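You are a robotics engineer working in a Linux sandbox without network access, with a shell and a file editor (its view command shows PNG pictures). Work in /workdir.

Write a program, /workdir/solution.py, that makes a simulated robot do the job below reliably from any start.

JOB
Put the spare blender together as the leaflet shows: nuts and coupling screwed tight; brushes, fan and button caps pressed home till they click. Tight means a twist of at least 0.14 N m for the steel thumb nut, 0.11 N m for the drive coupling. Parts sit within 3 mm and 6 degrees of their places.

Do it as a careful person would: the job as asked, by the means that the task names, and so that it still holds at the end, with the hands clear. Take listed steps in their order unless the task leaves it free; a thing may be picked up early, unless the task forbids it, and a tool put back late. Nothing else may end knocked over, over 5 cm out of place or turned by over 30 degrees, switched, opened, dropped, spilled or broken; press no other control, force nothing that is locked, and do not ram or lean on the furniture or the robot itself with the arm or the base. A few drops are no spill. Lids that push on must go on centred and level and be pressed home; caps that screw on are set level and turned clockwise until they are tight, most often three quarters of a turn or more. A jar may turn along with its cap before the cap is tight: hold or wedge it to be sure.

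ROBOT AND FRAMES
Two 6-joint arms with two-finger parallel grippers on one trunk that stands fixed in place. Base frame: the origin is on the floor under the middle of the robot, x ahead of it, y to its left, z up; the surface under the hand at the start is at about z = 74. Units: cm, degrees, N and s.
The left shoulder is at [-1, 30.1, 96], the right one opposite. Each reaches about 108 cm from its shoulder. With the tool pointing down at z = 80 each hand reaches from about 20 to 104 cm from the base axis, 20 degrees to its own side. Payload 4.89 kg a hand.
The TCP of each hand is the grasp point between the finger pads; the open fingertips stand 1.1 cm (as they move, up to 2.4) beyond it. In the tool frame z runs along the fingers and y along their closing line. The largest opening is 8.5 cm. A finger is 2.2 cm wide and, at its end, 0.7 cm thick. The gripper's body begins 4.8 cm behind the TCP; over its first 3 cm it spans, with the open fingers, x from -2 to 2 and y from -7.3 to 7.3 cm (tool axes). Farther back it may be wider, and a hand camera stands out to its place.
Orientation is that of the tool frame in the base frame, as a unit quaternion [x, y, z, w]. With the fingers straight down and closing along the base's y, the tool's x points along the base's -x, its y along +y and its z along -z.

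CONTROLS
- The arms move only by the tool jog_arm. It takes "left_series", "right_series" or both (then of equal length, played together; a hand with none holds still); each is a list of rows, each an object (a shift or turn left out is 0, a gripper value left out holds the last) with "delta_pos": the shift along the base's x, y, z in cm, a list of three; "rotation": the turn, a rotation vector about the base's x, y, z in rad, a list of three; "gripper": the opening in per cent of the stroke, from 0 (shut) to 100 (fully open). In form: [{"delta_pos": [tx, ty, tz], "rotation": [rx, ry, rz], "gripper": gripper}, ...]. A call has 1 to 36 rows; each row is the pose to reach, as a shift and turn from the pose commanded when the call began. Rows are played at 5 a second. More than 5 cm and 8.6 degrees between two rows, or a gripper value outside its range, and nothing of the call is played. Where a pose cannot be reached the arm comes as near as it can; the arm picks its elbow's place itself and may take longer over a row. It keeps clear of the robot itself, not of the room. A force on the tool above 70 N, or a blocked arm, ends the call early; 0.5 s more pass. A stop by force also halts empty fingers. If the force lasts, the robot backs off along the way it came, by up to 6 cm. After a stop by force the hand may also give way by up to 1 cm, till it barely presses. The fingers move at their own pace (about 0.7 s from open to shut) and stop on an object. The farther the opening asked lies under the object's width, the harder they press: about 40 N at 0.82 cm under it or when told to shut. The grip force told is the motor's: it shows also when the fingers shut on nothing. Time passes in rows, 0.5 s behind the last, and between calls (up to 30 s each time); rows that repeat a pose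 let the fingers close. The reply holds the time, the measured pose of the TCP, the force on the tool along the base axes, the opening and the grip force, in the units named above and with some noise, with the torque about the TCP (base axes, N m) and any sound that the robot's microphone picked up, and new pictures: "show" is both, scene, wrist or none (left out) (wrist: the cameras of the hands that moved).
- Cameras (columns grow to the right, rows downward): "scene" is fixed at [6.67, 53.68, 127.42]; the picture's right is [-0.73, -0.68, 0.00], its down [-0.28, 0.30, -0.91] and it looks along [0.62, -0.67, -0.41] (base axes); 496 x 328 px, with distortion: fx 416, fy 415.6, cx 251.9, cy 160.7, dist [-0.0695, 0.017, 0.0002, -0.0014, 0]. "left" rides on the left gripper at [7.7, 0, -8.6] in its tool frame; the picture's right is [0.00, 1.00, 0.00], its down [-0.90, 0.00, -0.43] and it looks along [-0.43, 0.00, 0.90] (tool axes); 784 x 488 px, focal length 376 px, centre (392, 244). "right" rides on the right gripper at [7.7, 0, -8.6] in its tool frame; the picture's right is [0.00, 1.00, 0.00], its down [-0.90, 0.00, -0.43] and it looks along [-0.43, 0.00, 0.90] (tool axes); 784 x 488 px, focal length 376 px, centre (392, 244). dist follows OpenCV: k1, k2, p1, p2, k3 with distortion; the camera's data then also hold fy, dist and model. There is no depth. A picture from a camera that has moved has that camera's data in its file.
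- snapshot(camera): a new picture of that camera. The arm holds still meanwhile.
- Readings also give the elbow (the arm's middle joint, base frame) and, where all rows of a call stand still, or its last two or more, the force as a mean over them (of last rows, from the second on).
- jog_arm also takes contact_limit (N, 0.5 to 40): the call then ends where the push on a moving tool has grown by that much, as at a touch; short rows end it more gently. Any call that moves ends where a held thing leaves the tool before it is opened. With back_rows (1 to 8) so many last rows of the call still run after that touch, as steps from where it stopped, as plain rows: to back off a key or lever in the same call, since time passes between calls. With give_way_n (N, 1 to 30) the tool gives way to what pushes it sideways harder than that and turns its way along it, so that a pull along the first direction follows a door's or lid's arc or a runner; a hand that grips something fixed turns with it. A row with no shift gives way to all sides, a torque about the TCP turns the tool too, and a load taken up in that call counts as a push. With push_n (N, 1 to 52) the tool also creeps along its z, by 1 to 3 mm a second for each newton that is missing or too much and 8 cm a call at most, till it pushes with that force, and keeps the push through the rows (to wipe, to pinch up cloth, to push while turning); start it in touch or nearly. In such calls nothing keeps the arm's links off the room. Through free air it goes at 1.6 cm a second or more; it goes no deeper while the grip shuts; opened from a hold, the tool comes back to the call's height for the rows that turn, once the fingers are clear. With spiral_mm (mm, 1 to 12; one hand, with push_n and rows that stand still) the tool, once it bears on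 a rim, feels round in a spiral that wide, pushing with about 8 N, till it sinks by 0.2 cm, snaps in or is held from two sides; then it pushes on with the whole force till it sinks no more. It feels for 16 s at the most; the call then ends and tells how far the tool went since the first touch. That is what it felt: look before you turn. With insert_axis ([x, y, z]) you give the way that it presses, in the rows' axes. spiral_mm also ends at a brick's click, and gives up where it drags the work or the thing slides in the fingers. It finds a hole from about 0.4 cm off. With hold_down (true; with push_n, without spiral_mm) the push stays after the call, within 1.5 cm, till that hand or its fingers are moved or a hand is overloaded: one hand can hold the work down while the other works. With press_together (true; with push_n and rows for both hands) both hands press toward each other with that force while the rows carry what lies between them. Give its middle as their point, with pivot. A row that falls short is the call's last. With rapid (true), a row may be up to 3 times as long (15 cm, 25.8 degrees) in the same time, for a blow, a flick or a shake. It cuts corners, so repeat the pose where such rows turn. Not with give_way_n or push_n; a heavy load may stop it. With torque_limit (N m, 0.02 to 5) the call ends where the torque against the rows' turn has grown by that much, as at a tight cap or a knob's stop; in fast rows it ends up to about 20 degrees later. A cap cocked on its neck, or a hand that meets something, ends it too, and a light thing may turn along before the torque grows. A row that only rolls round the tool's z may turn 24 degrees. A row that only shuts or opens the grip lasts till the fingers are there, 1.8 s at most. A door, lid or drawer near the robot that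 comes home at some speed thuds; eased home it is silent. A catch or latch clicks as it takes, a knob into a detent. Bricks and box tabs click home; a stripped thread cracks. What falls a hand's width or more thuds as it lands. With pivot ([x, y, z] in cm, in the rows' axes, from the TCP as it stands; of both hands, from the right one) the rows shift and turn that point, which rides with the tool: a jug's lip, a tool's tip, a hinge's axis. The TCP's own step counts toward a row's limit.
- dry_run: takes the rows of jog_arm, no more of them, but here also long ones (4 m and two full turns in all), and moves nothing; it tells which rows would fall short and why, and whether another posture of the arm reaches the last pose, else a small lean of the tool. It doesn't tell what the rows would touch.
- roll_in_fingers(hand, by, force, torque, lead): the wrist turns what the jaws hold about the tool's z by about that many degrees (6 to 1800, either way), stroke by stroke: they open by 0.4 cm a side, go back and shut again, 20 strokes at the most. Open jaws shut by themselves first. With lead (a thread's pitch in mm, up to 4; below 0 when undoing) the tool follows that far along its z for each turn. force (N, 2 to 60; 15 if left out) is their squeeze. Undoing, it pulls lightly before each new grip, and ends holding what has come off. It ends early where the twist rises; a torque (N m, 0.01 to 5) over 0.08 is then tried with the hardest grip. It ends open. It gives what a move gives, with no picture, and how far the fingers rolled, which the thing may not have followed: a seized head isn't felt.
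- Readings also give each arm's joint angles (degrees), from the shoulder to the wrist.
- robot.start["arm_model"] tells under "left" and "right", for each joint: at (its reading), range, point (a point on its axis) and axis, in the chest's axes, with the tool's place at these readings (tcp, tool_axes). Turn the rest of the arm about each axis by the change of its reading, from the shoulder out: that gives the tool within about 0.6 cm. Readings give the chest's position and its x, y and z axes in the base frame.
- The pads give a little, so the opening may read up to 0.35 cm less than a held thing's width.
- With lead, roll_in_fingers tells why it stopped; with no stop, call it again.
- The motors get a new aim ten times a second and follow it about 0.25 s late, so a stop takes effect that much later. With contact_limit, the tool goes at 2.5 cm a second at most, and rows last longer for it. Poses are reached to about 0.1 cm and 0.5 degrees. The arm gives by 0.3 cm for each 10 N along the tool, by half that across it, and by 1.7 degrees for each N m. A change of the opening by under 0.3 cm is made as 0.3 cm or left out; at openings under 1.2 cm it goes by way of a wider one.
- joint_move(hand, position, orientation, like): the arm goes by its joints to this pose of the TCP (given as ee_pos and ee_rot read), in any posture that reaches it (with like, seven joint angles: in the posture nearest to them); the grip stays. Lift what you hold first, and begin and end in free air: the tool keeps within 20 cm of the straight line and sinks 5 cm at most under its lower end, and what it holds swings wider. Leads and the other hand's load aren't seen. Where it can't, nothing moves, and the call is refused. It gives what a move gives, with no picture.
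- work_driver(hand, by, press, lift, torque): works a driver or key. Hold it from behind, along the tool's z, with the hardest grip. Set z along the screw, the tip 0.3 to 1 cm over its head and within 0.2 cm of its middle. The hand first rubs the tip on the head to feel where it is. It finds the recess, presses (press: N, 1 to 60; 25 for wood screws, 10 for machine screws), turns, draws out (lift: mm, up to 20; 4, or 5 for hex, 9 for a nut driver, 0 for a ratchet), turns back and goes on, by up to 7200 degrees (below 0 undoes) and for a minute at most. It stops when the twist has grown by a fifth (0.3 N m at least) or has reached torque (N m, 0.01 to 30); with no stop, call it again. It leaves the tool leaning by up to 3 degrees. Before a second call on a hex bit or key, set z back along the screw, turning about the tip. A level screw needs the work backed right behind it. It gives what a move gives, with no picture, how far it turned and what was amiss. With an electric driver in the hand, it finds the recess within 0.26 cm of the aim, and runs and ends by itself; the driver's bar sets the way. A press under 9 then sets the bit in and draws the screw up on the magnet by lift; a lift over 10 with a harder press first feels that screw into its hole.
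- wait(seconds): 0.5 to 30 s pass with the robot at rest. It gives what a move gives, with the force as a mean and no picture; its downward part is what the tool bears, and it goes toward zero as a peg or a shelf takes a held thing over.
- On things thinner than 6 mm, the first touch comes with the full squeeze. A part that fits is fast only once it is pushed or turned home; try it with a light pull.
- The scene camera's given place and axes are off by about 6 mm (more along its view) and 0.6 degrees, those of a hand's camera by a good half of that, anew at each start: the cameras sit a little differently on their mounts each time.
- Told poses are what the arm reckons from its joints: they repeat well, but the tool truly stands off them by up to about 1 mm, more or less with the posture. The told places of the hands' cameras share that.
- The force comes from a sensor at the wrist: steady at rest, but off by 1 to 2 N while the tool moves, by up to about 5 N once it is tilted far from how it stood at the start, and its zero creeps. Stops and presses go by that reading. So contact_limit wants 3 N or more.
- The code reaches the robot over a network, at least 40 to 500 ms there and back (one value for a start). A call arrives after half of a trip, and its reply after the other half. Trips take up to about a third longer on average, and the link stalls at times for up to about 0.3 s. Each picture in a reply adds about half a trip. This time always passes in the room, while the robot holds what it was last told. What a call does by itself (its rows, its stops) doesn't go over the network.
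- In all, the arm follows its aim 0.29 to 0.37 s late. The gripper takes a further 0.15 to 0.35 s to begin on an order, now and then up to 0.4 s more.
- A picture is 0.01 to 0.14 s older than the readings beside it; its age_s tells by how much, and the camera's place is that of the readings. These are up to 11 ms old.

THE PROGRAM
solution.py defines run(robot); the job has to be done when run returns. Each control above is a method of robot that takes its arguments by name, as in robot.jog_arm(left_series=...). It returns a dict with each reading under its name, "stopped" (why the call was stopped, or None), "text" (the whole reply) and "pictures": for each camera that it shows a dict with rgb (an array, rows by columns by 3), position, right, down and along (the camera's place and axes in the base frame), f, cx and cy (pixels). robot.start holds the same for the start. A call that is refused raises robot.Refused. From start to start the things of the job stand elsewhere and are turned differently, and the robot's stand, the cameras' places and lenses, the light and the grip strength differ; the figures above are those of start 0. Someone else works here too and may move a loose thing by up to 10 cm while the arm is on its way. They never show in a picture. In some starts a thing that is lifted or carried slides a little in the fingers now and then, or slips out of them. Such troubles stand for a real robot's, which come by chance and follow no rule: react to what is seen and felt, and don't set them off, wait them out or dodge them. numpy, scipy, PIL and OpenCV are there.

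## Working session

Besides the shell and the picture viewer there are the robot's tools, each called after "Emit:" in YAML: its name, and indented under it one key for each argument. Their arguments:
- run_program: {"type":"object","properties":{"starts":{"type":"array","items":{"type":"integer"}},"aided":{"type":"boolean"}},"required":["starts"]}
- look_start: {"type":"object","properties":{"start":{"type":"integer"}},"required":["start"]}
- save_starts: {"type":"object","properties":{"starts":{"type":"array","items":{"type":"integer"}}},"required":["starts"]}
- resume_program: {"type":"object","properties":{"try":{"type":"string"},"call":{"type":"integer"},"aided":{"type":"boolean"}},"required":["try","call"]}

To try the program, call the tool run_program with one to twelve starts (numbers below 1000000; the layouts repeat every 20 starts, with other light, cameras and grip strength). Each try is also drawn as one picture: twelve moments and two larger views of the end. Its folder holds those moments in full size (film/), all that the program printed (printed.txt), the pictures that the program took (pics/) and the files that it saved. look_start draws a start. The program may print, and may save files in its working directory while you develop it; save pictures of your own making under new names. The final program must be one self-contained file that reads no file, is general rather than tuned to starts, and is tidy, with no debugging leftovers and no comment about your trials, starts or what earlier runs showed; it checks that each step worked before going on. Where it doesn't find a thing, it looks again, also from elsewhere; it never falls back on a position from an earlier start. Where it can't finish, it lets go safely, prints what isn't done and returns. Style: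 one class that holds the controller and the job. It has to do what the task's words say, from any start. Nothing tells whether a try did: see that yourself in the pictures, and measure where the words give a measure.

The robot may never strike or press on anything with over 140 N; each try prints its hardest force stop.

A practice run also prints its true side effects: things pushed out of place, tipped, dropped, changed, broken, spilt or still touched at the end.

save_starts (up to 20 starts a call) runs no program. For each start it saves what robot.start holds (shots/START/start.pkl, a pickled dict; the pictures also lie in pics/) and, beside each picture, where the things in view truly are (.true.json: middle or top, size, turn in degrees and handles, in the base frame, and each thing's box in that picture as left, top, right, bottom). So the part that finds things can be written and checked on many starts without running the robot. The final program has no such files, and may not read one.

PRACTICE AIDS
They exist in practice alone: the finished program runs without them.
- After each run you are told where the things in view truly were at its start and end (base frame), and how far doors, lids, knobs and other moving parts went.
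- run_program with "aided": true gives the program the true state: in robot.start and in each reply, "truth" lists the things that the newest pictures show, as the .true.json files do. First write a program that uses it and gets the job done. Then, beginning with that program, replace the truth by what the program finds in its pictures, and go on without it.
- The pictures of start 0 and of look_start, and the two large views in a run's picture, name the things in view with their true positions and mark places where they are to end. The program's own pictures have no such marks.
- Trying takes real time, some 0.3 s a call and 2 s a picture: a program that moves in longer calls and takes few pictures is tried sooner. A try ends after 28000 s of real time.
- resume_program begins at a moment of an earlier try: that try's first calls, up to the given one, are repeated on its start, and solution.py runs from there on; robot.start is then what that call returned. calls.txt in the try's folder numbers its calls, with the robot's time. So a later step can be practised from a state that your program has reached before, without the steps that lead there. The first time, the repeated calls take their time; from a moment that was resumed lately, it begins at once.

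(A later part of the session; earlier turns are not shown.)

Emit:
run_program:
  starts: [41,42,43,44,45,46,47,48]
  aided: true

```text
start 41: the program ran to its end; ended at 1532 s after 671 calls; force stops 0; side effects: none; picture: runs/032_start41/film.png
truly, at the start (base frame, cm): rubber mount middle [48.2, -1.4, 74.7], turned 164.0 degrees; rubber mount middle [78.5, -14.4, 74.7], turned 56.0 degrees; rubber mount middle [54.5, 2.9, 74.7], turned -176.0 degrees; rubber mount middle [68.1, 16.7, 74.7], turned 54.0 degrees; blender motor middle [47.1, -22.5, 79.2], turned -53.0 degrees; circuit board middle [77.9, -7.0, 77.0], turned -63.0 degrees; capacitor middle [62.3, -7.2, 75.6], turned -107.0 degrees; blender housing middle [86.8, 10.3, 78.6], turned -70.0 degrees; blender deck middle [75.6, -38.1, 75.1], turned -89.0 degrees; shaft seal middle [50.4, -10.6, 74.4], turned 63.0 degrees; carbon brush middle [47.6, 2.8, 74.7], turned -83.0 degrees; carbon brush middle [61.9, -33.1, 74.7], turned 34.0 degrees; cooling fan middle [81.0, -23.8, 74.7], turned -110.0 degrees; steel thumb nut middle [55.0, -51.9, 75.0], turned 111.0 degrees; steel thumb nut middle [67.8, -27.5, 75.0], turned 176.0 degrees; drive coupling middle [50.0, -52.8, 75.0], turned 159.0 degrees
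truly, at the end (base frame, cm): rubber mount middle [48.2, -1.4, 74.7], turned 164.0 degrees; rubber mount middle [78.5, -14.6, 74.7], turned 56.0 degrees; rubber mount middle [55.1, 1.8, 74.7], turned 178.0 degrees; rubber mount middle [68.1, 16.7, 74.7], turned 54.0 degrees; blender motor middle [47.1, -22.5, 79.2], turned -53.0 degrees; circuit board middle [73.3, -1.0, 74.4], turned -146.0 degrees; capacitor middle [62.3, -7.2, 75.6], turned -107.0 degrees; blender housing middle [86.8, 10.3, 78.6], turned -70.0 degrees; blender deck middle [75.6, -38.1, 75.1], turned -89.0 degrees; shaft seal middle [50.4, -10.6, 74.4], turned 63.0 degrees; carbon brush middle [47.6, 2.8, 74.7], turned -83.0 degrees; carbon brush middle [61.9, -33.1, 74.7], turned 34.0 degrees; cooling fan middle [81.0, -23.8, 74.7], turned -110.0 degrees; steel thumb nut middle [55.0, -51.9, 75.0], turned 111.0 degrees; steel thumb nut middle [54.7, -36.7, 75.0], turned -128.0 degrees; drive coupling middle [50.0, -52.8, 75.0], turned 159.0 degrees

start 42: the program ran to its end; ended at 637 s after 352 calls; force stops 0; side effects: none; picture: runs/032_start42/film.png
truly, at the start (base frame, cm): rubber mount middle [51.6, 9.9, 74.7], turned -118.0 degrees; rubber mount middle [50.0, -3.9, 74.7], turned 8.0 degrees; rubber mount middle [55.6, 12.0, 74.7], turned 82.0 degrees; rubber mount middle [77.1, -3.1, 74.7], turned -4.0 degrees; blender motor middle [53.8, -32.2, 79.1], turned 91.0 degrees; circuit board middle [73.4, -9.8, 77.0], turned -78.0 degrees; capacitor middle [67.2, -6.2, 75.6], turned 162.0 degrees; blender housing middle [71.2, 8.6, 78.6], turned 178.0 degrees; blender deck middle [73.3, -44.3, 75.1], turned 75.0 degrees; shaft seal middle [41.8, -1.5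, 74.4], turned 65.0 degrees; carbon brush middle [50.8, 1.6, 74.7], turned 69.0 degrees; carbon brush middle [51.1, 15.6, 74.7], turned -107.0 degrees; cooling fan middle [76.0, -23.8, 74.7], turned -8.0 degrees; steel thumb nut middle [61.6, -31.9, 75.0], turned -147.0 degrees; steel thumb nut middle [44.7, -42.5, 75.0], turned -94.0 degrees; drive coupling middle [43.7, -21.5, 75.0], turned -64.0 degrees
truly, at the end (base frame, cm): rubber mount middle [51.6, 9.9, 74.7], turned -118.0 degrees; rubber mount middle [40.0, -14.0, 74.7], turned -65.0 degrees; rubber mount middle [55.6, 12.0, 74.7], turned 82.0 degrees; rubber mount middle [77.1, -3.1, 74.7], turned -4.0 degrees; blender motor middle [53.1, -39.9, 79.2], turned 92.0 degrees; circuit board middle [73.3, -9.8, 77.0], turned -77.0 degrees; capacitor middle [67.2, -6.2, 75.6], turned 162.0 degrees; blender housing middle [71.2, 8.6, 78.6], turned 178.0 degrees; blender deck middle [73.3, -44.3, 75.1], turned 75.0 degrees; shaft seal middle [41.8, -1.5, 74.4], turned 65.0 degrees; carbon brush middle [50.8, 1.6, 74.7], turned 69.0 degrees; carbon brush middle [51.1, 15.6, 74.7], turned -107.0 degrees; cooling fan middle [76.0, -23.8, 74.7], turned -8.0 degrees; steel thumb nut middle [64.0, -30.1, 75.0], turned -140.0 degrees; steel thumb nut middle [44.7, -42.5, 75.0], turned -94.0 degrees; drive coupling middle [43.7, -21.5, 75.0], turned -64.0 degrees

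start 43: the program ran to its end; ended at 504 s after 290 calls; force stops 0; side effects: none; picture: runs/032_start43/film.png
truly, at the start (base frame, cm): rubber mount middle [48.6, -17.6, 74.7], turned 161.0 degrees; rubber mount middle [72.6, -6.0, 74.7], turned -129.0 degrees; rubber mount middle [43.0, 7.6, 74.7], turned 161.0 degrees; rubber mount middle [69.7, -28.4, 74.7], turned 112.0 degrees; blender motor middle [80.6, -28.6, 79.2], turned -104.0 degrees; circuit board middle [77.2, -7.0, 77.0], turned -97.0 degrees; capacitor middle [49.5, 13.5, 75.6], turned 134.0 degrees; blender housing middle [75.5, 14.8, 78.6], turned -87.0 degrees; blender deck middle [78.8, -47.3, 75.1], turned -96.0 degrees; shaft seal middle [62.4, 10.9, 74.4], turned 72.0 degrees; carbon brush middle [75.6, 0.9, 74.7], turned 53.0 degrees; carbon brush middle [61.1, 6.0, 74.7], turned 96.0 degrees; cooling fan middle [79.8, -16.9, 74.7], turned -132.0 degrees; steel thumb nut middle [59.8, -34.9, 75.0], turned 37.0 degrees; steel thumb nut middle [57.9, -41.8, 75.0], turned 157.0 degrees; drive coupling middle [50.3, -36.1, 75.0], turned -105.0 degrees
truly, at the end (base frame, cm): rubber mount middle [48.6, -17.6, 74.7], turned 161.0 degrees; rubber mount middle [43.0, -5.0, 74.7], turned 105.0 degrees; rubber mount middle [69.7, -28.4, 74.7], turned 112.0 degrees; blender motor middle [80.6, -28.6, 79.2], turned -104.0 degrees; circuit board middle [73.2, -8.6, 75.1], turned -22.0 degrees; capacitor middle [49.5, 13.5, 75.6], turned 134.0 degrees; blender housing middle [75.5, 14.8, 78.6], turned -87.0 degrees; blender deck middle [78.8, -47.3, 75.1], turned -96.0 degrees; shaft seal middle [62.4, 10.9, 74.4], turned 72.0 degrees; carbon brush middle [75.6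, 0.9, 74.7], turned 53.0 degrees; carbon brush middle [61.1, 6.0, 74.7], turned 96.0 degrees; cooling fan middle [79.8, -16.9, 74.7], turned -132.0 degrees; steel thumb nut middle [49.0, -26.1, 75.0], turned 89.0 degrees; steel thumb nut middle [57.9, -41.8, 75.0], turned 157.0 degrees; drive coupling middle [50.3, -36.1, 75.0], turned -105.0 degrees; green button cap middle [48.4, -10.7, 74.6], turned -49.0 degrees

start 44: the program ran to its end; ended at 519 s after 311 calls; force stops 0; side effects: none; picture: runs/032_start44/film.png
truly, at the start (base frame, cm): rubber mount middle [60.6, 1.8, 74.7], turned 82.0 degrees; rubber mount middle [57.4, 13.8, 74.7], turned -38.0 degrees; rubber mount middle [59.5, 10.0, 74.7], turned -124.0 degrees; rubber mount middle [37.6, -7.3, 74.7], turned 100.0 degrees; blender motor middle [75.0, -35.8, 79.1], turned -164.0 degrees; circuit board middle [74.8, -17.3, 77.0], turned -96.0 degrees; capacitor middle [63.9, -4.5, 75.6], turned 137.0 degrees; blender housing middle [72.5, 7.0, 78.6], turned -90.0 degrees; blender deck middle [76.9, -51.7, 75.1], turned -89.0 degrees; shaft seal middle [55.3, 7.1, 74.4], turned 8.0 degrees; carbon brush middle [46.9, -21.0, 74.7], turned -135.0 degrees; carbon brush middle [61.0, -34.2, 74.7], turned 171.0 degrees; cooling fan middle [44.8, -12.2, 74.7], turned -61.0 degrees; steel thumb nut middle [52.6, -38.6, 75.0], turned 93.0 degrees; steel thumb nut middle [41.1, -29.0, 75.0], turned -82.0 degrees; drive coupling middle [66.3, -37.4, 75.0], turned 177.0 degrees
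truly, at the end (base frame, cm): rubber mount middle [60.6, 1.8, 74.7], turned 82.0 degrees; rubber mount middle [57.4, 13.8, 74.7], turned -38.0 degrees; rubber mount middle [59.5, 10.0, 74.7], turned -124.0 degrees; rubber mount middle [38.0, -21.8, 74.7], turned 86.0 degrees; blender motor middle [75.0, -35.8, 79.1], turned -164.0 degrees; circuit board middle [74.9, -17.2, 77.0], turned -95.0 degrees; capacitor middle [63.9, -4.5, 75.6], turned 137.0 degrees; blender housing middle [72.5, 7.0, 78.6], turned -90.0 degrees; blender deck middle [76.9, -51.7, 75.1], turned -89.0 degrees; shaft seal middle [55.3, 7.1, 74.4], turned 8.0 degrees; carbon brush middle [46.9, -21.0, 74.7], turned -135.0 degrees; carbon brush middle [61.0, -34.2, 74.7], turned 171.0 degrees; cooling fan middle [44.8, -12.2, 74.7], turned -61.0 degrees; steel thumb nut middle [52.6, -38.6, 75.0], turned 93.0 degrees; steel thumb nut middle [42.0, -28.7, 75.0], turned -112.0 degrees; drive coupling middle [66.3, -37.4, 75.0], turned 177.0 degrees

start 45: the program ran to its end; ended at 486 s after 235 calls; force stops 0; side effects: none; picture: runs/032_start45/film.png
truly, at the start (base frame, cm): rubber mount middle [44.3, 1.9, 74.7], turned 134.0 degrees; rubber mount middle [47.9, -11.8, 74.7], turned -134.0 degrees; rubber mount middle [44.2, -16.5, 74.7], turned 91.0 degrees; rubber mount middle [43.9, 9.8, 74.7], turned 38.0 degrees; blender motor middle [74.1, -37.0, 79.2], turned -48.0 degrees; circuit board middle [74.6, -22.6, 77.0], turned -117.0 degrees; capacitor middle [54.2, 12.6, 75.6], turned -25.0 degrees; blender housing middle [77.7, 8.9, 78.6], turned -105.0 degrees; blender deck middle [71.9, -52.1, 75.1], turned -92.0 degrees; shaft seal middle [51.6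, -1.1, 74.4], turned -40.0 degrees; carbon brush middle [56.1, -34.9, 74.7], turned -86.0 degrees; carbon brush middle [57.0, 5.3, 74.7], turned -10.0 degrees; cooling fan middle [64.9, -8.8, 74.7], turned -88.0 degrees; steel thumb nut middle [53.8, -57.7, 75.0], turned 105.0 degrees; steel thumb nut middle [47.6, -34.7, 75.0], turned -80.0 degrees; drive coupling middle [63.6, -32.9, 75.0], turned -75.0 degrees
truly, at the end (base frame, cm): rubber mount middle [44.3, 1.9, 74.7], turned 134.0 degrees; rubber mount middle [45.1, -11.5, 74.7], turned -112.0 degrees; rubber mount middle [43.1, -20.2, 74.7], turned 154.0 degrees; rubber mount middle [43.9, 9.8, 74.7], turned 38.0 degrees; blender motor middle [74.1, -37.0, 79.2], turned -48.0 degrees; circuit board middle [78.8, -25.7, 75.4], turned -127.0 degrees; capacitor middle [54.2, 12.6, 75.6], turned -25.0 degrees; blender housing middle [77.7, 8.9, 78.6], turned -105.0 degrees; blender deck middle [71.9, -52.1, 75.1], turned -92.0 degrees; shaft seal middle [51.6, -1.1, 74.4], turned -40.0 degrees; carbon brush middle [56.1, -34.9, 74.7], turned -86.0 degrees; carbon brush middle [57.0, 5.3, 74.7], turned -10.0 degrees; cooling fan middle [64.9, -8.8, 74.7], turned -88.0 degrees; steel thumb nut middle [53.8, -57.7, 75.0], turned 105.0 degrees; steel thumb nut middle [48.1, -35.5, 75.0], turned -65.0 degrees; drive coupling middle [63.6, -32.9, 75.0], turned -75.0 degrees

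start 46: the program ran to its end; ended at 607 s after 362 calls; force stops 0; side effects: none; picture: runs/032_start46/film.png
truly, at the start (base frame, cm): rubber mount middle [64.4, 4.9, 74.7], turned 100.0 degrees; rubber mount middle [37.0, 3.0, 74.7], turned 119.0 degrees; rubber mount middle [41.6, -18.9, 74.7], turned 73.0 degrees; rubber mount middle [65.1, 1.2, 74.7], turned 23.0 degrees; blender motor middle [69.9, -36.5, 79.2], turned -65.0 degrees; circuit board middle [74.7, -11.6, 77.0], turned -86.0 degrees; capacitor middle [56.0, 6.2, 75.6], turned -39.0 degrees; blender housing middle [81.6, 10.2, 78.6], turned 107.0 degrees; blender deck middle [71.6, -51.6, 75.1], turned -89.0 degrees; shaft seal middle [59.0, 13.5, 74.4], turned -73.0 degrees; carbon brush middle [52.0, -9.7, 74.7], turned 63.0 degrees; carbon brush middle [68.4, -8.9, 74.7], turned 114.0 degrees; cooling fan middle [76.5, -21.2, 74.7], turned -92.0 degrees; steel thumb nut middle [63.5, -5.9, 75.0], turned -18.0 degrees; steel thumb nut middle [73.2, -27.8, 75.0], turned -46.0 degrees; drive coupling middle [57.5, -53.3, 75.0], turned -140.0 degrees
truly, at the end (base frame, cm): rubber mount middle [64.4, 4.9, 74.7], turned 100.0 degrees; rubber mount middle [38.0, -13.4, 74.7], turned 119.0 degrees; rubber mount middle [42.2, -20.1, 74.7], turned 39.0 degrees; rubber mount middle [65.1, 1.2, 74.7], turned 23.0 degrees; blender motor middle [69.9, -36.5, 79.2], turned -65.0 degrees; circuit board middle [74.4, -11.5, 77.0], turned -87.0 degrees; capacitor middle [56.0, 6.2, 75.6], turned -39.0 degrees; blender housing middle [81.6, 10.2, 78.6], turned 107.0 degrees; blender deck middle [71.6, -51.6, 75.1], turned -89.0 degrees; shaft seal middle [59.0, 13.5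, 74.4], turned -73.0 degrees; carbon brush middle [52.0, -9.7, 74.7], turned 63.0 degrees; carbon brush middle [68.4, -8.9, 74.7], turned 114.0 degrees; cooling fan middle [76.5, -21.2, 74.7], turned -92.0 degrees; steel thumb nut middle [50.0, 0.4, 75.0], turned 2.0 degrees; steel thumb nut middle [73.2, -27.8, 75.0], turned -46.0 degrees; drive coupling middle [57.5, -53.3, 75.0], turned -140.0 degrees

start 47: the program ran to its end; ended at 952 s after 539 calls; force stops 0; side effects: none; picture: runs/032_start47/film.png
truly, at the start (base frame, cm): rubber mount middle [70.9, 5.1, 74.7], turned 152.0 degrees; rubber mount middle [58.7, 23.9, 74.7], turned -178.0 degrees; rubber mount middle [44.4, 7.4, 74.7], turned -26.0 degrees; rubber mount middle [69.9, -1.2, 74.7], turned 58.0 degrees; blender motor middle [79.5, -22.2, 79.1], turned -161.0 degrees; circuit board middle [80.3, -5.0, 77.0], turned -78.0 degrees; capacitor middle [62.9, 11.3, 75.6], turned 30.0 degrees; blender housing middle [76.1, 15.0, 78.6], turned -91.0 degrees; blender deck middle [76.9, -48.7, 75.1], turned -89.0 degrees; shaft seal middle [51.7, -6.8, 74.4], turned -152.0 degrees; carbon brush middle [58.4, 2.5, 74.7], turned 25.0 degrees; carbon brush middle [74.5, -6.6, 74.7], turned 52.0 degrees; cooling fan middle [47.9, -22.8, 74.7], turned 159.0 degrees; steel thumb nut middle [48.3, -32.7, 75.0], turned 60.0 degrees; steel thumb nut middle [59.0, -39.4, 75.0], turned 12.0 degrees; drive coupling middle [58.0, -53.3, 75.0], turned 49.0 degrees
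truly, at the end (base frame, cm): rubber mount middle [70.9, 5.1, 74.7], turned 152.0 degrees; rubber mount middle [58.7, 23.9, 74.7], turned -178.0 degrees; rubber mount middle [44.9, -12.7, 74.7], turned -44.0 degrees; rubber mount middle [69.9, -1.2, 74.7], turned 58.0 degrees; blender motor middle [79.5, -22.2, 79.1], turned -161.0 degrees; circuit board middle [85.6, -3.3, 77.0], turned 100.0 degrees; capacitor middle [62.9, 11.3, 75.6], turned 30.0 degrees; blender housing middle [76.1, 15.0, 78.6], turned -91.0 degrees; blender deck middle [76.9, -48.7, 75.1], turned -89.0 degrees; shaft seal middle [51.7, -6.8, 74.4], turned -152.0 degrees; carbon brush middle [58.4, 2.5, 74.7], turned 25.0 degrees; carbon brush middle [74.4, -6.6, 74.7], turned 142.0 degrees; cooling fan middle [47.9, -22.8, 74.7], turned 159.0 degrees; steel thumb nut middle [47.0, -32.7, 75.0], turned 109.0 degrees; steel thumb nut middle [59.0, -39.4, 75.0], turned 12.0 degrees; drive coupling middle [58.0, -53.3, 75.0], turned 49.0 degrees

start 48: the program ran to its end; ended at 816 s after 400 calls; force stops 0; side effects: none; picture: runs/032_start48/film.png
truly, at the start (base frame, cm): rubber mount middle [57.3, -13.1, 74.7], turned -143.0 degrees; rubber mount middle [82.4, -17.6, 74.7], turned 33.0 degrees; rubber mount middle [52.5, -6.7, 74.7], turned 133.0 degrees; rubber mount middle [80.3, -28.5, 74.7], turned 120.0 degrees; blender motor middle [66.6, -37.8, 79.1], turned -23.0 degrees; circuit board middle [84.2, -10.0, 77.0], turned -98.0 degrees; capacitor middle [78.1, -3.0, 75.6], turned -108.0 degrees; blender housing middle [84.8, 9.4, 78.6], turned 113.0 degrees; blender deck middle [82.5, -51.0, 75.1], turned -90.0 degrees; shaft seal middle [66.1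, 13.4, 74.4], turned 70.0 degrees; carbon brush middle [57.3, -29.7, 74.7], turned 165.0 degrees; carbon brush middle [63.7, -11.8, 74.7], turned -122.0 degrees; cooling fan middle [86.7, -26.0, 74.7], turned -16.0 degrees; steel thumb nut middle [68.6, -56.2, 75.0], turned -6.0 degrees; steel thumb nut middle [58.7, -47.4, 75.0], turned -113.0 degrees; drive coupling middle [49.9, -21.4, 75.0], turned 72.0 degrees
truly, at the end (base frame, cm): rubber mount middle [57.3, -13.1, 74.7], turned -143.0 degrees; rubber mount middle [82.4, -17.6, 74.7], turned 33.0 degrees; rubber mount middle [49.5, -12.2, 74.7], turned -127.0 degrees; rubber mount middle [80.3, -28.5, 74.7], turned 120.0 degrees; blender motor middle [66.6, -37.8, 79.1], turned -23.0 degrees; circuit board middle [84.6, -10.1, 77.0], turned -97.0 degrees; capacitor middle [78.1, -3.0, 75.6], turned -108.0 degrees; blender housing middle [84.8, 9.4, 78.6], turned 113.0 degrees; blender deck middle [82.5, -51.0, 75.1], turned -90.0 degrees; shaft seal middle [66.1, 13.4, 74.4], turned 70.0 degrees; carbon brush middle [57.3, -29.7, 74.7], turned 165.0 degrees; carbon brush middle [63.7, -11.8, 74.7], turned -122.0 degrees; cooling fan middle [86.7, -26.0, 74.7], turned -16.0 degrees; steel thumb nut middle [68.6, -56.2, 75.0], turned -6.0 degrees; steel thumb nut middle [49.8, -33.3, 75.0], turned -80.0 degrees; drive coupling middle [49.9, -21.4, 75.0], turned 72.0 degrees
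```

```bash
cd /workdir; for s in 41 42 43 44 45 46 47 48; do echo == $s; grep -n "NOTE [OFd]\|!!!!\|plan drag\|leant\|force on" runs/032_start$s/log.txt | cut -c1-110 | uniq -f3 | head -60; done
```

```text
== 41
28:NOTE dropped board from [78.18 -7.7  79.76]
33:!!!! the board is not where it was #69 t 128
40:plan drag right 0.88 [-4.24  4.24  0.  ] [ 0. -0. -1.]
50:plan drag right 1.00 [-4.24  4.24  0.  ] [ 0. -0. -1.]
60:plan drag right 0.89 [-4.24  4.24  0.  ] [ 0. -0. -1.]
70:plan drag right 0.92 [-4.24  4.24  0.  ] [ 0. -0. -1.]
80:plan drag right 1.01 [-5.2  3.   0. ] [ 0. -0. -1.]
90:plan drag right 0.91 [-4.24  4.24  0.  ] [ 0. -0. -1.]
115:NOTE OK board same [ 62.27  -0.29 100.75]
145:NOTE dropped red from [ 56.39 -32.33  83.49]
204:NOTE OK red same [ 41.24 -12.4   74.06]
220:NOTE dropped board from [78.9  -7.38 83.66]
225:!!!! the board is not where it was #368 t 853
232:plan drag right 0.89 [-3.   5.2  0. ] [ 0. -0. -1.]
273:NOTE OK board same [ 62.02  -0.2  100.69]
291:NOTE dropped mount from [56.63 -1.69 76.47]
310:NOTE OK mount same [54.44  2.82 73.96]
325:NOTE dropped nut from [ 67.29 -26.57  79.53]
334:NOTE OK nut same [ 67.59 -27.55  73.96]
337:NOTE FAIL nut RuntimeError('the right hand was stopped on its way')
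366:NOTE dropped board from [77.78 -6.03 83.7 ]
371:!!!! the board is not where it was #576 t 1276
378:plan drag right 0.46 [-1.55  5.8   0.  ] [ 0.  0. -1.]
388:plan drag right 0.61 [0. 6. 0.] [ 0.  0. -1.]
403:!!!! the fingers met something over the board #621 t 1404
415:!!!! the fingers met something over the board #637 t 1444
427:!!!! the fingers met something over the board #654 t 1485
439:!!!! the fingers met something over the board #670 t 1526
440:NOTE FAIL board RuntimeError('gave up')
== 42
28:NOTE dropped board from [72.98 -9.85 76.84]
37:NOTE OK board same [74.06 -9.64 74.34]
55:NOTE dropped red from [ 46.88 -28.79  83.46]
72:NOTE OK red same [ 44.49 -31.71  74.01]
88:NOTE dropped board from [ 73.42 -10.29  79.82]
93:!!!! the board is not where it was #165 t 292
115:NOTE OK board same [ 62.15   0.05 101.01]
134:NOTE dropped mount from [50.51 -4.55 83.47]
143:NOTE OK mount same [49.94 -3.79 73.97]
158:NOTE dropped nut from [ 61.43 -30.82  76.47]
167:NOTE OK nut same [ 61.55 -31.83  73.99]
182:NOTE dropped board from [ 74.2  -10.54  76.86]
191:NOTE OK board same [74.02 -9.45 74.34]
== 43
29:NOTE FAIL board RuntimeError('the right hand was stopped on its way')
47:!!!! the red is not where it was #69 t 115
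66:NOTE dropped red from [54.94 -1.55 79.51]
85:NOTE OK red same [51.87  3.92 74.02]
101:NOTE dropped board from [77.11 -6.49 79.88]
110:NOTE OK board same [77.81 -6.97 74.31]
128:NOTE dropped mount from [46.79  3.05 76.45]
144:NOTE OK mount same [42.99  7.97 74.04]
159:NOTE dropped nut from [ 60.14 -33.52  76.49]
168:NOTE OK nut same [ 59.8  -34.92  73.96]
184:NOTE dropped board from [77.13 -7.85 83.87]
193:NOTE OK board same [77.78 -7.13 74.3 ]
196:NOTE FAIL board RuntimeError('the right hand was stopped on its way')
== 44
28:NOTE dropped board from [ 74.59 -17.    83.82]
37:NOTE OK board same [ 75.59 -17.41  74.43]
55:NOTE dropped red from [ 55.4  -38.48  77.61]
72:NOTE OK red same [ 54.64 -42.44  74.15]
90:NOTE dropped board from [ 75.48 -18.37  79.88]
99:NOTE OK board same [ 75.65 -17.27  74.42]
117:NOTE dropped mount from [ 42.56 -10.64  79.56]
134:NOTE OK mount same [37.59 -7.21 74.1 ]
149:NOTE dropped nut from [ 43.19 -28.22  79.56]
158:NOTE OK nut same [ 41.14 -29.06  74.03]
174:NOTE dropped board from [ 75.24 -18.23  76.89]
183:NOTE OK board same [ 75.67 -17.2   74.36]
== 45
29:NOTE FAIL board RuntimeError('the right hand was stopped on its way')
60:NOTE dropped red from [ 41.85 -21.56  79.43]
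77:NOTE OK red same [ 38.13 -21.43  73.96]
89:!!!! the board is not where it was #127 t 231
96:plan drag right inf [6. 0. 0.] [ 0.  0. -1.]
97:!!!! no hand can get at the board #135 t 244
98:plan drag right inf [6. 0. 0.] [ 0.  0. -1.]
99:!!!! no hand can get at the board #135 t 244
100:plan drag right inf [6. 0. 0.] [ 0.  0. -1.]
101:!!!! no hand can get at the board #135 t 244
102:plan drag right inf [6. 0. 0.] [ 0.  0. -1.]
103:!!!! no hand can get at the board #135 t 244
104:NOTE FAIL board RuntimeError('gave up first')
122:NOTE dropped mount from [ 44.99 -16.88  83.47]
125:!!!! the mount is not where it was #161 t 317
141:NOTE OK mount other [ 47.86 -11.8   73.96]
156:NOTE dropped nut from [ 48.14 -33.85  79.47]
165:NOTE OK nut same [ 47.55 -34.59  73.96]
173:plan drag right inf [6. 0. 0.] [ 0.  0. -1.]
174:!!!! no hand can get at the board #234 t 455
175:plan drag right inf [6. 0. 0.] [ 0.  0. -1.]
176:!!!! no hand can get at the board #234 t 455
177:plan drag right inf [6. 0. 0.] [ 0.  0. -1.]
178:!!!! no hand can get at the board #234 t 455
179:plan drag right inf [6. 0. 0.] [ 0.  0. -1.]
180:!!!! no hand can get at the board #234 t 455
181:plan drag right inf [6. 0. 0.] [ 0.  0. -1.]
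182:!!!! no hand can get at the board #234 t 455
183:NOTE FAIL board RuntimeError('gave up first')
== 46
31:NOTE dropped board from [ 73.52 -10.68  79.88]
40:NOTE OK board same [ 75.15 -11.56  74.32]
68:NOTE dropped red from [ 56.61 -38.79  83.62]
85:NOTE OK red same [ 56.08 -42.49  74.12]
103:NOTE dropped board from [ 74.25 -12.94  79.91]
112:NOTE OK board same [ 75.17 -11.43  74.32]
130:NOTE dropped mount from [ 42.64 -19.08  76.52]
142:NOTE OK mount other [37.02  3.02 74.07]
157:NOTE dropped nut from [63.18 -6.86 76.58]
166:NOTE OK nut same [63.42 -5.93 74.07]
182:NOTE dropped board from [ 73.73 -10.9   83.82]
191:NOTE OK board same [ 75.2  -11.56  74.41]
== 47
28:NOTE dropped board from [79.95 -8.29 76.9 ]
50:!!!! the board is not where it was #96 t 170
69:!!!! the board is not where it was #135 t 261
93:NOTE OK board same [ 62.01   0.03 101.06]
121:NOTE dropped red from [ 45.18 -17.6   83.46]
136:NOTE OK red same [ 39.11 -17.76  73.97]
151:NOTE dropped board from [77.92 -3.61 79.82]
177:NOTE OK board same [81.24 -4.81 74.34]
195:NOTE dropped mount from [48.21  2.76 79.52]
211:NOTE OK mount same [44.5   7.38 73.96]
226:NOTE dropped nut from [ 52.05 -29.14  76.48]
246:NOTE OK nut same [ 48.34 -32.72  73.96]
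263:NOTE dropped board from [76.59 -5.6  83.7 ]
270:plan drag right 1.02 [5.8  1.55 0.  ] [ 0.24  0.09 -0.97]
285:plan drag right inf [5.8  1.55 0.  ] [ 0.  0. -1.]
286:!!!! no hand can get at the board #538 t 940
287:plan drag right inf [5.8  1.55 0.  ] [ 0.  0. -1.]
288:!!!! no hand can get at the board #538 t 940
289:plan drag right inf [5.8  1.55 0.  ] [ 0.  0. -1.]
290:!!!! no hand can get at the board #538 t 940
291:plan drag right inf [5.8  1.55 0.  ] [ 0.  0. -1.]
292:!!!! no hand can get at the board #538 t 940
293:plan drag right inf [5.8  1.55 0.  ] [ 0.  0. -1.]
294:!!!! no hand can get at the board #538 t 940
295:NOTE FAIL board RuntimeError('gave up')
== 48
28:NOTE dropped board from [ 83.39 -12.06  76.82]
37:NOTE OK board same [ 85.03 -10.18  74.28]
55:NOTE dropped red from [ 83.89 -30.3   79.57]
72:NOTE OK red same [ 87.51 -32.41  73.98]
87:NOTE dropped board from [ 84.01 -12.37  83.87]
96:NOTE OK board same [ 85.14 -10.11  74.3 ]
114:NOTE dropped mount from [ 56.64 -10.56  79.47]
134:NOTE OK mount same [52.38 -9.4  73.98]
159:NOTE dropped nut from [ 54.37 -30.57  83.52]
179:NOTE OK nut same [ 49.7  -33.33  74.  ]
194:NOTE dropped board from [ 85.21 -12.74  79.84]
199:!!!! the board is not where it was #343 t 671
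228:NOTE OK board same [ 61.88  -0.23 100.82]
```

```bash
cd /workdir; f() { sed -n $2p runs/032_start$1/log.txt | grep -v "^stances\|^  File\|^    \|^Traceback" | cut -c1-200; echo; }; f 41 38,100; f 41 334,338; f 41 375,440
```

```text
search board False None [(0.83, array([75.22, -8.78, 75.08]), 0), (0.84, array([75.23, -8.78, 75.08]), 0), (0.14, array([76.85, -8.27, 76.94]), 1)]
   TRUTH [([75.4, -8.7, 74.6], 106, -71.0)]
plan drag right 0.88 [-4.24  4.24  0.  ] [ 0. -0. -1.]
   #79 jog_arm stopped in row 14: touch
   touch #80 p [ 0.05  0.02 -0.92] F [-0.3  0.2  6.1] T [0.01, 0.03, -0.04] w 0.0 g 35.1
   dragged #81 p [-4.21  4.24 -1.94] F [ 0.4 -0.7  0.2] T [0.11, 0.05, -0.01] w 0.0 g 34.2
== checkpoint 82 t 174.2 cpu 38
search board False None [(0.84, array([75.2 , -8.32, 75.1 ]), 0), (0.83, array([75.2 , -8.34, 75.1 ]), 0), (0.22, array([72.24, -8.37, 76.98]), 1)]
   TRUTH [([75.4, -8.2, 74.6], 105, -75.0)]
plan drag right 1.00 [-4.24  4.24  0.  ] [ 0. -0. -1.]
   #92 jog_arm stopped in row 15: touch
   touch #93 p [ 0.    0.07 -0.94] F [0.1 0.6 5.9] T [0.04, 0.0, 0.02] w 0.0 g 34.4
   dragged #94 p [-4.21  4.25 -2.07] F [ 0.9 -0.1  0.5] T [0.05, 0.12, 0.0] w 0.0 g 34.8
== checkpoint 95 t 219.1 cpu 50
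search board False None [(0.84, array([74.93, -8.  , 75.1 ]), 0), (0.84, array([74.93, -8.  , 75.1 ]), 0), (0.35, array([78.16, -7.9 , 74.78]), 0)]
   TRUTH [([75.1, -7.9, 74.6], 104, -81.0)]
plan drag right 0.89 [-4.24  4.24  0.  ] [ 0. -0. -1.]
   #105 jog_arm stopped in row 15: touch
   touch #106 p [ 0.04  0.03 -1.  ] F [-0.1  0.   5.5] T [-0.05, 0.08, -0.01] w 0.0 g 30.2
   dragged #107 p [-4.19  4.25 -2.17] F [ 0.6 -0.4  0. ] T [0.06, 0.07, -0.01] w 0.0 g 30.9
== checkpoint 108 t 265.5 cpu 64
search board False None [(0.82, array([74.77, -7.6 , 75.11]), 0), (0.82, array([74.78, -7.6 , 75.14]), 0), (0.31, array([75.84, -7.29, 76.94]), 1)]
   TRUTH [([75.0, -7.5, 74.6], 103, -82.0)]
plan drag right 0.92 [-4.24  4.24  0.  ] [ 0. -0. -1.]
   #118 jog_arm stopped in row 15: touch
   touch #119 p [-0.02  0.05 -1.  ] F [0.9 0.7 4.8] T [0.04, 0.02, 0.01] w 0.0 g 26.1
   dragged #120 p [-4.25  4.26 -2.21] F [0.4 0.2 0.3] T [-0.03, 0.03, -0.01] w 0.0 g 26.2
== checkpoint 121 t 310.1 cpu 77
search board False None [(0.83, array([74.64, -7.26, 75.06]), 0), (0.83, array([74.66, -7.25, 75.05]), 0), (0.31, array([75.63, -6.63, 76.88]), -1)]
   TRUTH [([74.8, -7.1, 74.6], 103, -83.0)]
plan drag right 1.01 [-5.2  3.   0. ] [ 0. -0. -1.]
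   #131 jog_arm stopped in row 15: touch
   touch #132 p [ 0.01  0.01 -0.91] F [-0.7 -0.5  6.4] T [0.0, 0.07, 0.01] w 0.0 g 30.9
   dragged #133 p [-5.13  2.96 -2.11] F [ 3.3 -1.8  5.1] T [0.03, 0.11, -0.01] w 0.0 g 30.4
== checkpoint 134 t 353.6 cpu 88
search board False None [(0.83, array([74.54, -7.14, 75.14]), 0), (0.83, array([74.55, -7.14, 75.14]), 0), (0.28, array([75.68, -6.64, 76.94]), 1)]
   TRUTH [([74.8, -7.0, 74.6], 103, -84.0)]
plan drag right 0.91 [-4.24  4.24  0.  ] [ 0. -0. -1.]
   #144 jog_arm stopped in row 15: touch
   touch #145 p [ 0.02  0.06 -1.03] F [-0.3 -0.3  5.3] T [0.01, 0.06, -0.02] w 0.0 g 33.2
   dragged #146 p [-4.27  4.24 -2.23] F [ 0.9 -0.6  0.8] T [0.06, 0.13, 0.0] w 0.0 g 33.0
== checkpoint 147 t 398.3 cpu 101
search board False None [(0.83, array([74.43, -6.85, 75.11]), 0), (0.83, array([74.45, -6.83, 75.07]), 0), (0.3, array([75.68, -6.24, 76.94]), 1)]
   TRUTH [([74.6, -6.7, 74.6], 102, -85.0)]
plan board left 15.34 relay [77.13 -6.68 75.69] tool z [ 0.22  0.01 -0.97] x [-0.97 -0.06 -0.22] #155 t 411

NOTE OK nut same [ 67.59 -27.55  73.96]
NOTE TRUTH held [([55.0, -51.9, 75.0], 0), ([67.6, -27.6, 77.5], 0)] est [ 67.52 -27.61  77.43]
   #549 jog_arm stopped in row 14: the held thing left the tool
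NOTE FAIL nut RuntimeError('the right hand was stopped on its way')

search board False None [(0.84, array([72.82, -4.7 , 74.87]), 0), (0.85, array([72.83, -4.7 , 74.88]), 0), (0.21, array([70.58, -6.46, 76.97]), -1)]
   TRUTH [([73.0, -4.6, 74.4], 90, -148.0)]
plan drag right 0.46 [-1.55  5.8   0.  ] [ 0.  0. -1.]
   #586 jog_arm stopped in row 12: touch
   touch #587 p [ 0.02 -0.01 -0.43] F [-0.7 -0.8  5.2] T [0.02, 0.03, -0.02] w 0.0 g 33.5
   dragged #588 p [-1.49  5.74 -1.62] F [ 0.9 -4.1  6.1] T [0.01, 0.04, 0.03] w 0.0 g 34.3
== checkpoint 589 t 1320.0 cpu 166
search board False None [(0.81, array([72.77, -3.68, 74.96]), 0), (0.81, array([72.78, -3.67, 74.94]), 0), (0.25, array([70.38, -5.44, 76.94]), 1)]
   TRUTH [([73.0, -3.6, 74.4], 91, -145.0)]
plan drag right 0.61 [0. 6. 0.] [ 0.  0. -1.]
   #599 jog_arm stopped in row 13: touch
   touch #600 p [ 0.03  0.06 -0.51] F [-1.4 -0.6  4.9] T [0.02, -0.04, 0.0] w 0.0 g 32.7
   dragged #601 p [ 0.01  6.03 -1.22] F [-0.2 -1.2  2.6] T [0.1, 0.0, 0.0] w 0.0 g 34.5
== checkpoint 602 t 1362.3 cpu 177
search board False None [(0.77, array([73.4 , -0.92, 74.96]), 0), (0.77, array([73.4 , -0.92, 74.96]), 0), (0.4, array([74.39, -0.07, 76.86]), -1)]
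   TRUTH [([73.6, -0.8, 74.4], 94, -139.0)]
plan board left 7.85 relay [75.18 -3.01 75.13] tool z [ 0.04 -0.05 -1.  ] x [-0.65  0.76 -0.06] #610 t 1375
seen board [75.03 -3.17 75.31] [-0.14 -0.16  0.18] [0.01 0.15 0.07] match 0.91 paint 0.56 spread [0.2  0.14 0.42]
seen board [75.14 -3.06 75.09] [-0.04 -0.05 -0.04] [ 1.15 -0.92  0.61] match 0.78 paint 0.58 spread [0.1  0.07 0.16]
   #620 jog_arm stopped in row 6 (left hand): touch
!!!! the fingers met something over the board #621 t 1404
== checkpoint 621 t 1404.0 cpu 181
search board False None [(0.79, array([73.31, -0.97, 75.01]), 0), (0.79, array([73.31, -0.97, 75.01]), 0), (0.25, array([71.33,  0.69, 76.87]), -1)]
   TRUTH [([73.6, -0.9, 74.4], 93, -140.0)]
plan board left 12.63 relay [75.04 -3.1  75.14] tool z [ 0.03 -0.04 -1.  ] x [-0.63  0.77 -0.05] #630 t 1423
seen board [74.98 -3.23 75.22] [-0.07 -0.13  0.08] [0.05 0.07 0.02] match 0.93 paint 0.54 spread [0.2  0.15 0.45]
seen board [75.09 -3.12 75.06] [ 0.05 -0.02 -0.08] [0.38 0.25 0.1 ] match 0.89 paint 0.59 spread [0.13 0.09 0.18]
   #636 jog_arm stopped in row 6 (left hand): touch
!!!! the fingers met something over the board #637 t 1444
== checkpoint 637 t 1444.2 cpu 185
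search board False None [(0.79, array([73.03, -1.12, 74.9 ]), 0), (0.8, array([73.03, -1.13, 74.91]), 0), (0.27, array([71.52,  0.95, 76.95]), 1)]
   TRUTH [([73.3, -1.0, 74.4], 92, -145.0)]
plan board left 16.97 relay [74.58 -3.41 75.02] tool z [ 0.02 -0.03 -1.  ] x [-0.56  0.83 -0.04] #646 t 1464
seen board [74.52 -3.51 75.16] [-0.06 -0.1   0.14] [-0.06  0.07 -0.01] match 0.93 paint 0.54 spread [0.2  0.15 0.46]
seen board [74.65 -3.41 75.  ] [ 0.07 -0.   -0.01] [ 0.15  0.75 -0.19] match 0.91 paint 0.56 spread [0.13 0.09 0.18]
   #653 jog_arm stopped in row 6 (left hand): touch
!!!! the fingers met something over the board #654 t 1485
== checkpoint 654 t 1485.3 cpu 189
search board False None [(0.78, array([73.02, -1.15, 74.98]), 0), (0.79, array([73.03, -1.14, 74.96]), 0), (0.24, array([64.95, -2.14, 76.95]), 1)]
   TRUTH [([73.3, -1.0, 74.4], 92, -145.0)]
plan board left 21.99 relay [74.58 -3.41 75.03] tool z [ 0.01 -0.02 -1.  ] x [-0.56  0.83 -0.03] #663 t 1505
seen board [74.53 -3.51 75.14] [-0.05 -0.1   0.11] [-0.04  0.08 -0.01] match 0.93 paint 0.57 spread [0.2  0.15 0.46]
seen board [74.69 -3.39 75.  ] [ 0.1   0.02 -0.03] [-0.79  1.4  -0.47] match 0.85 paint 0.57 spread [0.11 0.08 0.21]
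   #669 jog_arm stopped in row 6 (left hand): touch
!!!! the fingers met something over the board #670 t 1526
NOTE FAIL board RuntimeError('gave up')
```

```bash
cd /workdir; f() { sed -n $2p runs/032_start$1/log.txt | grep -v "^  File\|^    \|^Traceback" | cut -c1-230; echo; }; f 43 26,29; f 43 193,196; f 45 26,29; f 45 86,96; f 47 28,70; f 47 263,286
```

```text
held 4 board [ 0.   -0.   -0.06] [0.03 0.   0.02] match 0.63 81
   lifted #62 p [-0.05  0.    2.48] F [ 0.  -0.4 -0.7] T [0.04, 0.0, -0.01] w 0.21 g 30.7
   #63 jog_arm stopped in row 4: the held thing left the tool
NOTE FAIL board RuntimeError('the right hand was stopped on its way')

NOTE OK board same [77.78 -7.13 74.3 ]
NOTE TRUTH held [([77.0, -7.1, 79.4], 6)] est [77.42 -7.1  79.46]
   #287 jog_arm stopped in row 8: the held thing left the tool
NOTE FAIL board RuntimeError('the right hand was stopped on its way')

held 4 board [ 0.   -0.    0.01] [ 0.05 -0.    0.01] match 0.60 79
   lifted #57 p [-0.02  0.01  2.43] F [ 0.1  0.6 -0.7] T [-0.09, 0.01, -0.02] w 0.21 g 38.0
   #58 jog_arm stopped in row 5: the held thing left the tool
NOTE FAIL board RuntimeError('the right hand was stopped on its way')

seen board [ 75.01 -24.    74.29] [-0.13 -1.02  0.01] [-0.73 -1.02 -0.18] match 0.42 paint 0.04 spread [0.54 0.31 1.26]
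stances board [(0.09, 0.42, 0.05, 1, 143), (0.12, 0.33, 0.14, -1, -1), (0.1, 0.28, 0.11, 1, 151), (0.1, 0.36, 0.06, -1, 6)]
seen board [ 73.87 -24.81  79.75] [-1.27 -1.84  5.48] [ 1.99 -0.85 -0.15] match 0.33 paint 0.14 spread [0.19 0.33 0.35]
!!!! the board is not where it was #127 t 231
== checkpoint 127 t 231.1 cpu 35
stances board [(0.77, 0.7, 0.67, 0, -37), (0.63, 0.76, 0.53, 0, -37), (0.53, 0.76, 0.53, 0, 142), (0.51, 0.59, 0.52, 0, 142), (0.4, 0.49, 0.52, 0, -126), (0.3, 0.52, 0.52, 0, 53)]
stances board [(0.54, 0.75, 0.58, 0, 142), (0.73, 0.7, 0.62, 0, -37), (0.64, 0.76, 0.55, 0, -37), (0.59, 0.53, 0.54, 0, -125), (0.51, 0.59, 0.53, 0, 142), (0.42, 0.56, 0.54, 0, 54)]
stances board [(0.22, 0.42, 0.35, 0, -28), (0.38, 0.43, 0.34, 0, -115), (0.32, 0.42, 0.23, 0, -24), (0.3, 0.45, 0.25, 0, 155), (0.26, 0.44, 0.33, 0, 64), (0.22, 0.33, 0.25, 0, -113)]
search board False None [(0.77, array([ 78.64, -25.55,  74.84]), 0), (0.73, array([ 78.65, -25.55,  74.82]), 0), (0.38, array([ 75.47, -24.34,  74.71]), 0)]
   TRUTH [([78.8, -25.7, 75.4], 104, -127.0)]
plan drag right inf [6. 0. 0.] [ 0.  0. -1.]

NOTE dropped board from [79.95 -8.29 76.9 ]
== checkpoint 68 t 104.6 cpu 24
stances board [(0.83, 0.89, 0.7, 0, -161), (0.84, 0.89, 0.71, 0, 18), (0.68, 0.57, 0.64, 0, 106), (0.68, 0.57, 0.63, 0, -72), (0.6, 0.7, 0.63, 0, 18), (0.6, 0.67, 0.64, 0, -161)]
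stances board [(0.6, 0.68, 0.63, 0, -161), (0.84, 0.89, 0.71, 0, 18), (0.83, 0.88, 0.71, 0, -161), (0.68, 0.57, 0.63, 0, -72), (0.65, 0.5, 0.65, 0, 107), (0.6, 0.7, 0.63, 0, 18)]
stances board [(0.35, 0.57, 0.21, 1, 179), (0.31, 0.5, 0.14, -1, -1), (0.19, 0.45, 0.06, -1, 7), (0.13, 0.44, 0.04, 1, 175)]
search board False None [(0.84, array([77.21, -6.38, 75.43]), 0), (0.84, array([77.21, -6.38, 75.43]), 0), (0.35, array([ 72.25, -17.57,  76.94]), 1)]
   TRUTH [([77.2, -6.3, 75.0], 90, -72.0)]
plan board left 10.40 relay [74.6  -7.24 75.37] tool z [ 0.02  0.01 -1.  ] x [-0.95 -0.31 -0.02] #76 t 116
seen board [74.85 -7.06 75.49] [0.25 0.18 0.12] [-0.08  0.06  0.01] match 0.93 paint 0.69 spread [0.09 0.16 0.55]
stances board [(0.72, 0.6, 0.71, 0, 16), (0.71, 0.58, 0.7, 0, -163), (0.66, 0.5, 0.65, 0, -71), (0.66, 0.5, 0.65, 0, 108), (0.51, 0.45, 0.61, 0, -163), (0.51, 0.45, 0.59, 0, 16)]
seen board [74.75 -7.11 75.12] [ 0.15  0.13 -0.25] [-1.8   0.41 -1.42] match 0.60 paint 0.71 spread [0.15 0.12 0.42]
plan board left 11.12 relay [74.75 -7.11 75.12] tool z [ 0.18  0.05 -0.98] x [-0.94 -0.27 -0.19] #81 t 135
seen board [74.86 -7.06 75.51] [0.12 0.05 0.39] [-0.26  0.19 -0.03] match 0.93 paint 0.74 spread [0.09 0.21 0.51]
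stances board [(0.71, 0.58, 0.74, 0, 16), (0.71, 0.57, 0.73, 0, -163), (0.58, 0.41, 0.65, 0, 98), (0.58, 0.41, 0.65, 0, -81), (0.52, 0.44, 0.64, 0, 16), (0.5, 0.44, 0.63, 0, -163)]
seen board [74.86 -7.07 74.93] [ 0.12  0.04 -0.19] [-0.7  -1.26 -0.8 ] match 0.58 paint 0.74 spread [0.12 0.11 0.27]
   grip #89 p [-0.    0.    0.01] F [-1.1 -0.3 -0.1] T [0.04, -0.16, 0.02] w 5.99 g 44.7
held 1 board [-0.01  0.02  0.01] [0.09 0.19 2.05] match 0.45 139
held 4 board [-0.02  0.02  0.11] [0.35 0.88 0.37] match 0.49 133
   lifted #91 p [-0.01  0.    2.5 ] F [-0.2  0.  -1.5] T [0.02, -0.04, -0.01] w 5.99 g 44.6
seen board [ 62.61  -0.37 101.11] [ 0.64 -0.4   0.07] [0.77 1.93 1.31] match 0.35 paint 0.18 spread [0.25 0.45 0.87]
stances board [(0.19, 0.31, 0.2, 1, -142), (0.24, 0.43, 0.14, -1, 16), (0.2, 0.39, 0.15, 1, -150), (0.17, 0.32, 0.16, -1, 31)]
seen board [ 61.81  -1.29 106.3 ] [-0.15 -1.31  5.26] [-3.12 -1.11  1.34] match 0.43 paint 0.14 spread [0.14 0.13 0.23]
!!!! the board is not where it was #96 t 170
   down #99 p [ 0.03 -0.03  0.04] F [-0.7  0.   4.3] T [0.13, 0.03, 0.0] w 5.99 g 44.5
plan board left 12.53 relay [74.86 -7.07 74.93] tool z [ 0.23  0.07 -0.97] x [-0.93 -0.27 -0.24] #101 t 186
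seen board [74.93 -7.27 75.53] [ 0.06 -0.21  0.6 ] [-0.29  0.23 -0.04] match 0.93 paint 0.75 spread [0.09 0.22 0.48]
stances board [(0.71, 0.58, 0.73, 0, 18), (0.7, 0.56, 0.72, 0, -162), (0.61, 0.43, 0.69, 0, -68), (0.58, 0.44, 0.63, 0, 102), (0.5, 0.42, 0.64, 0, -162), (0.49, 0.43, 0.64, 0, 18)]
seen board [74.99 -7.26 74.86] [ 0.13 -0.19 -0.07] [ 0.12 -1.14 -0.17] match 0.58 paint 0.73 spread [0.11 0.1  0.24]
   grip #116 p [-0.02 -0.    0.01] F [-1.5 -0.3  0.2] T [0.03, -0.19, 0.0] w 5.99 g 39.2
held 1 board [-0.05 -0.01  0.02] [0.07 0.26 2.56] match 0.43 132
held 4 board [-0.01  0.01  0.08] [0.39 0.98 0.34] match 0.44 127
   lifted #118 p [0.   0.01 2.55] F [-0.6 -0.4 -1.3] T [0.08, -0.12, 0.0] w 5.99 g 39.6
seen board [ 62.42  -0.3  100.97] [ 0.46 -0.3   0.02] [ 0.19  2.31 -0.05] match 0.34 paint 0.19 spread [0.26 0.45 0.93]
stances board [(0.2, 0.36, 0.2, 1, -145), (0.26, 0.42, 0.2, 1, -137), (0.22, 0.42, 0.16, -1, 24), (0.21, 0.37, 0.19, -1, 26)]
seen board [ 62.4   -0.53 100.62] [ 0.45 -0.53 -0.33] [ 2.86 -1.56  0.69] match 0.42 paint 0.20 spread [0.16 0.16 0.21]
seen board [ 62.14   0.47 100.96] [ 0.12  0.46 -0.06] [ 2.62  0.57 -0.31] match 0.47 paint 0.20 spread [0.36 0.41 0.71]
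stances board [(0.22, 0.47, 0.16, 1, -137), (0.28, 0.54, 0.19, -1, 40), (0.27, 0.58, 0.15, -1, 39), (0.21, 0.46, 0.14, 1, -140)]
seen board [ 61.37  -0.55 106.27] [-0.65 -0.56  5.26] [-3.28  3.05 -0.09] match 0.54 paint 0.19 spread [0.11 0.12 0.17]
seen board [ 61.22   0.92 101.07] [-0.76  0.92  0.08] [ 1.75  0.12 -1.13] match 0.49 paint 0.57 spread [0.22 0.36 0.61]
stances board [(0.32, 0.4, 0.48, 1, -135), (0.34, 0.38, 0.46, -1, 59), (0.29, 0.17, 0.41, -1, 41), (0.28, 0.19, 0.43, 1, -132)]
seen board [ 61.12   0.95 100.8 ] [-0.85  0.94 -0.2 ] [-0.12 -0.37 -4.24] match 0.40 paint 0.48 spread [0.14 0.16 0.25]
!!!! the board is not where it was #135 t 261
   down #138 p [ 0.04  0.03 -0.26] F [ 0.1  0.4 -0.2] T [-0.02, 0.03, 0.01] w 5.99 g 39.1

NOTE dropped board from [76.59 -5.6  83.7 ]
== checkpoint 478 t 845.5 cpu 85
stances board [(0.6, 0.81, 0.66, 1, 11), (0.7, 0.82, 0.64, -1, -167), (0.42, 0.6, 0.49, -1, -169), (0.37, 0.55, 0.5, 1, 10)]
stances board [(0.14, 0.38, 0.21, 0, 9), (0.16, 0.29, 0.24, 0, -80), (0.13, 0.29, 0.25, 0, 99), (0.13, 0.21, 0.19, 0, 9), (0.13, 0.22, 0.2, 0, 99), (0.11, 0.67, 0.24, 0, -178)]
stances board [(0.1, 0.38, 0.17, 0, -177), (0.1, 0.13, 0.21, 0, -80), (0.09, 0.43, 0.19, 0, 1), (0.07, 0.66, 0.26, -1, -175), (0.07, 0.66, 0.25, 1, 4), (0.05, 0.57, 0.24, 0, -89)]
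search board False None [(0.7, array([81.92, -4.8 , 77.  ]), -1), (0.16, array([84.88, -6.06, 74.31]), 0), (0.1, array([84.82, -6.07, 74.38]), 0)]
   TRUTH [([82.4, -4.6, 77.0], 6, 102.0)]
plan drag right 1.02 [5.8  1.55 0.  ] [ 0.24  0.09 -0.97]
   #488 jog_arm stopped in row 12: touch
   touch #489 p [ 0.09  0.06 -0.25] F [-0.3  0.6  5.9] T [-0.08, -0.04, 0.02] w 0.0 g 39.2
   dragged #490 p [ 5.79  1.55 -0.13] F [-0.4  0.2  4.6] T [-0.08, -0.13, 0.0] w 0.0 g 38.4
== checkpoint 491 t 876.5 cpu 89
stances board [(0.54, 0.74, 0.64, 1, 28), (0.54, 0.71, 0.69, -1, -136), (0.41, 0.56, 0.56, -1, -140), (0.37, 0.53, 0.57, 1, 41)]
stances board [(0.5, 0.48, 0.52, 0, -5), (0.4, 0.39, 0.46, 0, 92), (0.4, 0.48, 0.49, 0, 175), (0.34, 0.34, 0.45, 0, -87), (0.32, 0.38, 0.43, 0, -4), (0.3, 0.33, 0.43, 0, -177)]
stances board [(0.32, 0.41, 0.42, 0, 173), (0.49, 0.5, 0.49, 0, -4), (0.4, 0.48, 0.49, 0, 175), (0.4, 0.37, 0.47, 0, 87), (0.37, 0.36, 0.46, 0, -93), (0.32, 0.38, 0.43, 0, -4)]
search board False None [(0.54, array([85.27, -3.49, 77.16]), -1), (0.5, array([87.55, -3.84, 75.21]), 0), (0.49, array([87.47, -3.81, 75.33]), 0)]
   TRUTH [([85.6, -3.3, 77.0], 6, 100.0)]
stances board [(0.47, 0.67, 0.65, 1, 9), (0.58, 0.74, 0.62, -1, -172), (0.36, 0.54, 0.5, -1, -173), (0.34, 0.54, 0.5, 1, 9)]
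stances board [(0.41, 0.5, 0.3, 0, -172), (0.46, 0.53, 0.4, 0, 13), (0.43, 0.48, 0.41, 0, 95), (0.32, 0.39, 0.34, 0, 4), (0.3, 0.3, 0.3, 0, -169), (0.28, 0.3, 0.35, 0, -82)]
stances board [(0.29, 0.29, 0.28, 0, 1), (0.38, 0.31, 0.42, 0, 11), (0.38, 0.32, 0.36, 0, 102), (0.37, 0.3, 0.42, 0, -168), (0.34, 0.29, 0.36, 0, -77), (0.27, 0.25, 0.34, 0, -79)]
search board True None [(0.58, array([85.21, -3.42, 77.35]), -1), (0.46, array([82.82, -4.01, 80.02]), 0), (0.38, array([84.38, -4.43, 78.06]), 0)]
   TRUTH [([85.6, -3.3, 77.0], 6, 100.0)]
plan drag right inf [5.8  1.55 0.  ] [ 0.  0. -1.]
!!!! no hand can get at the board #538 t 940
```

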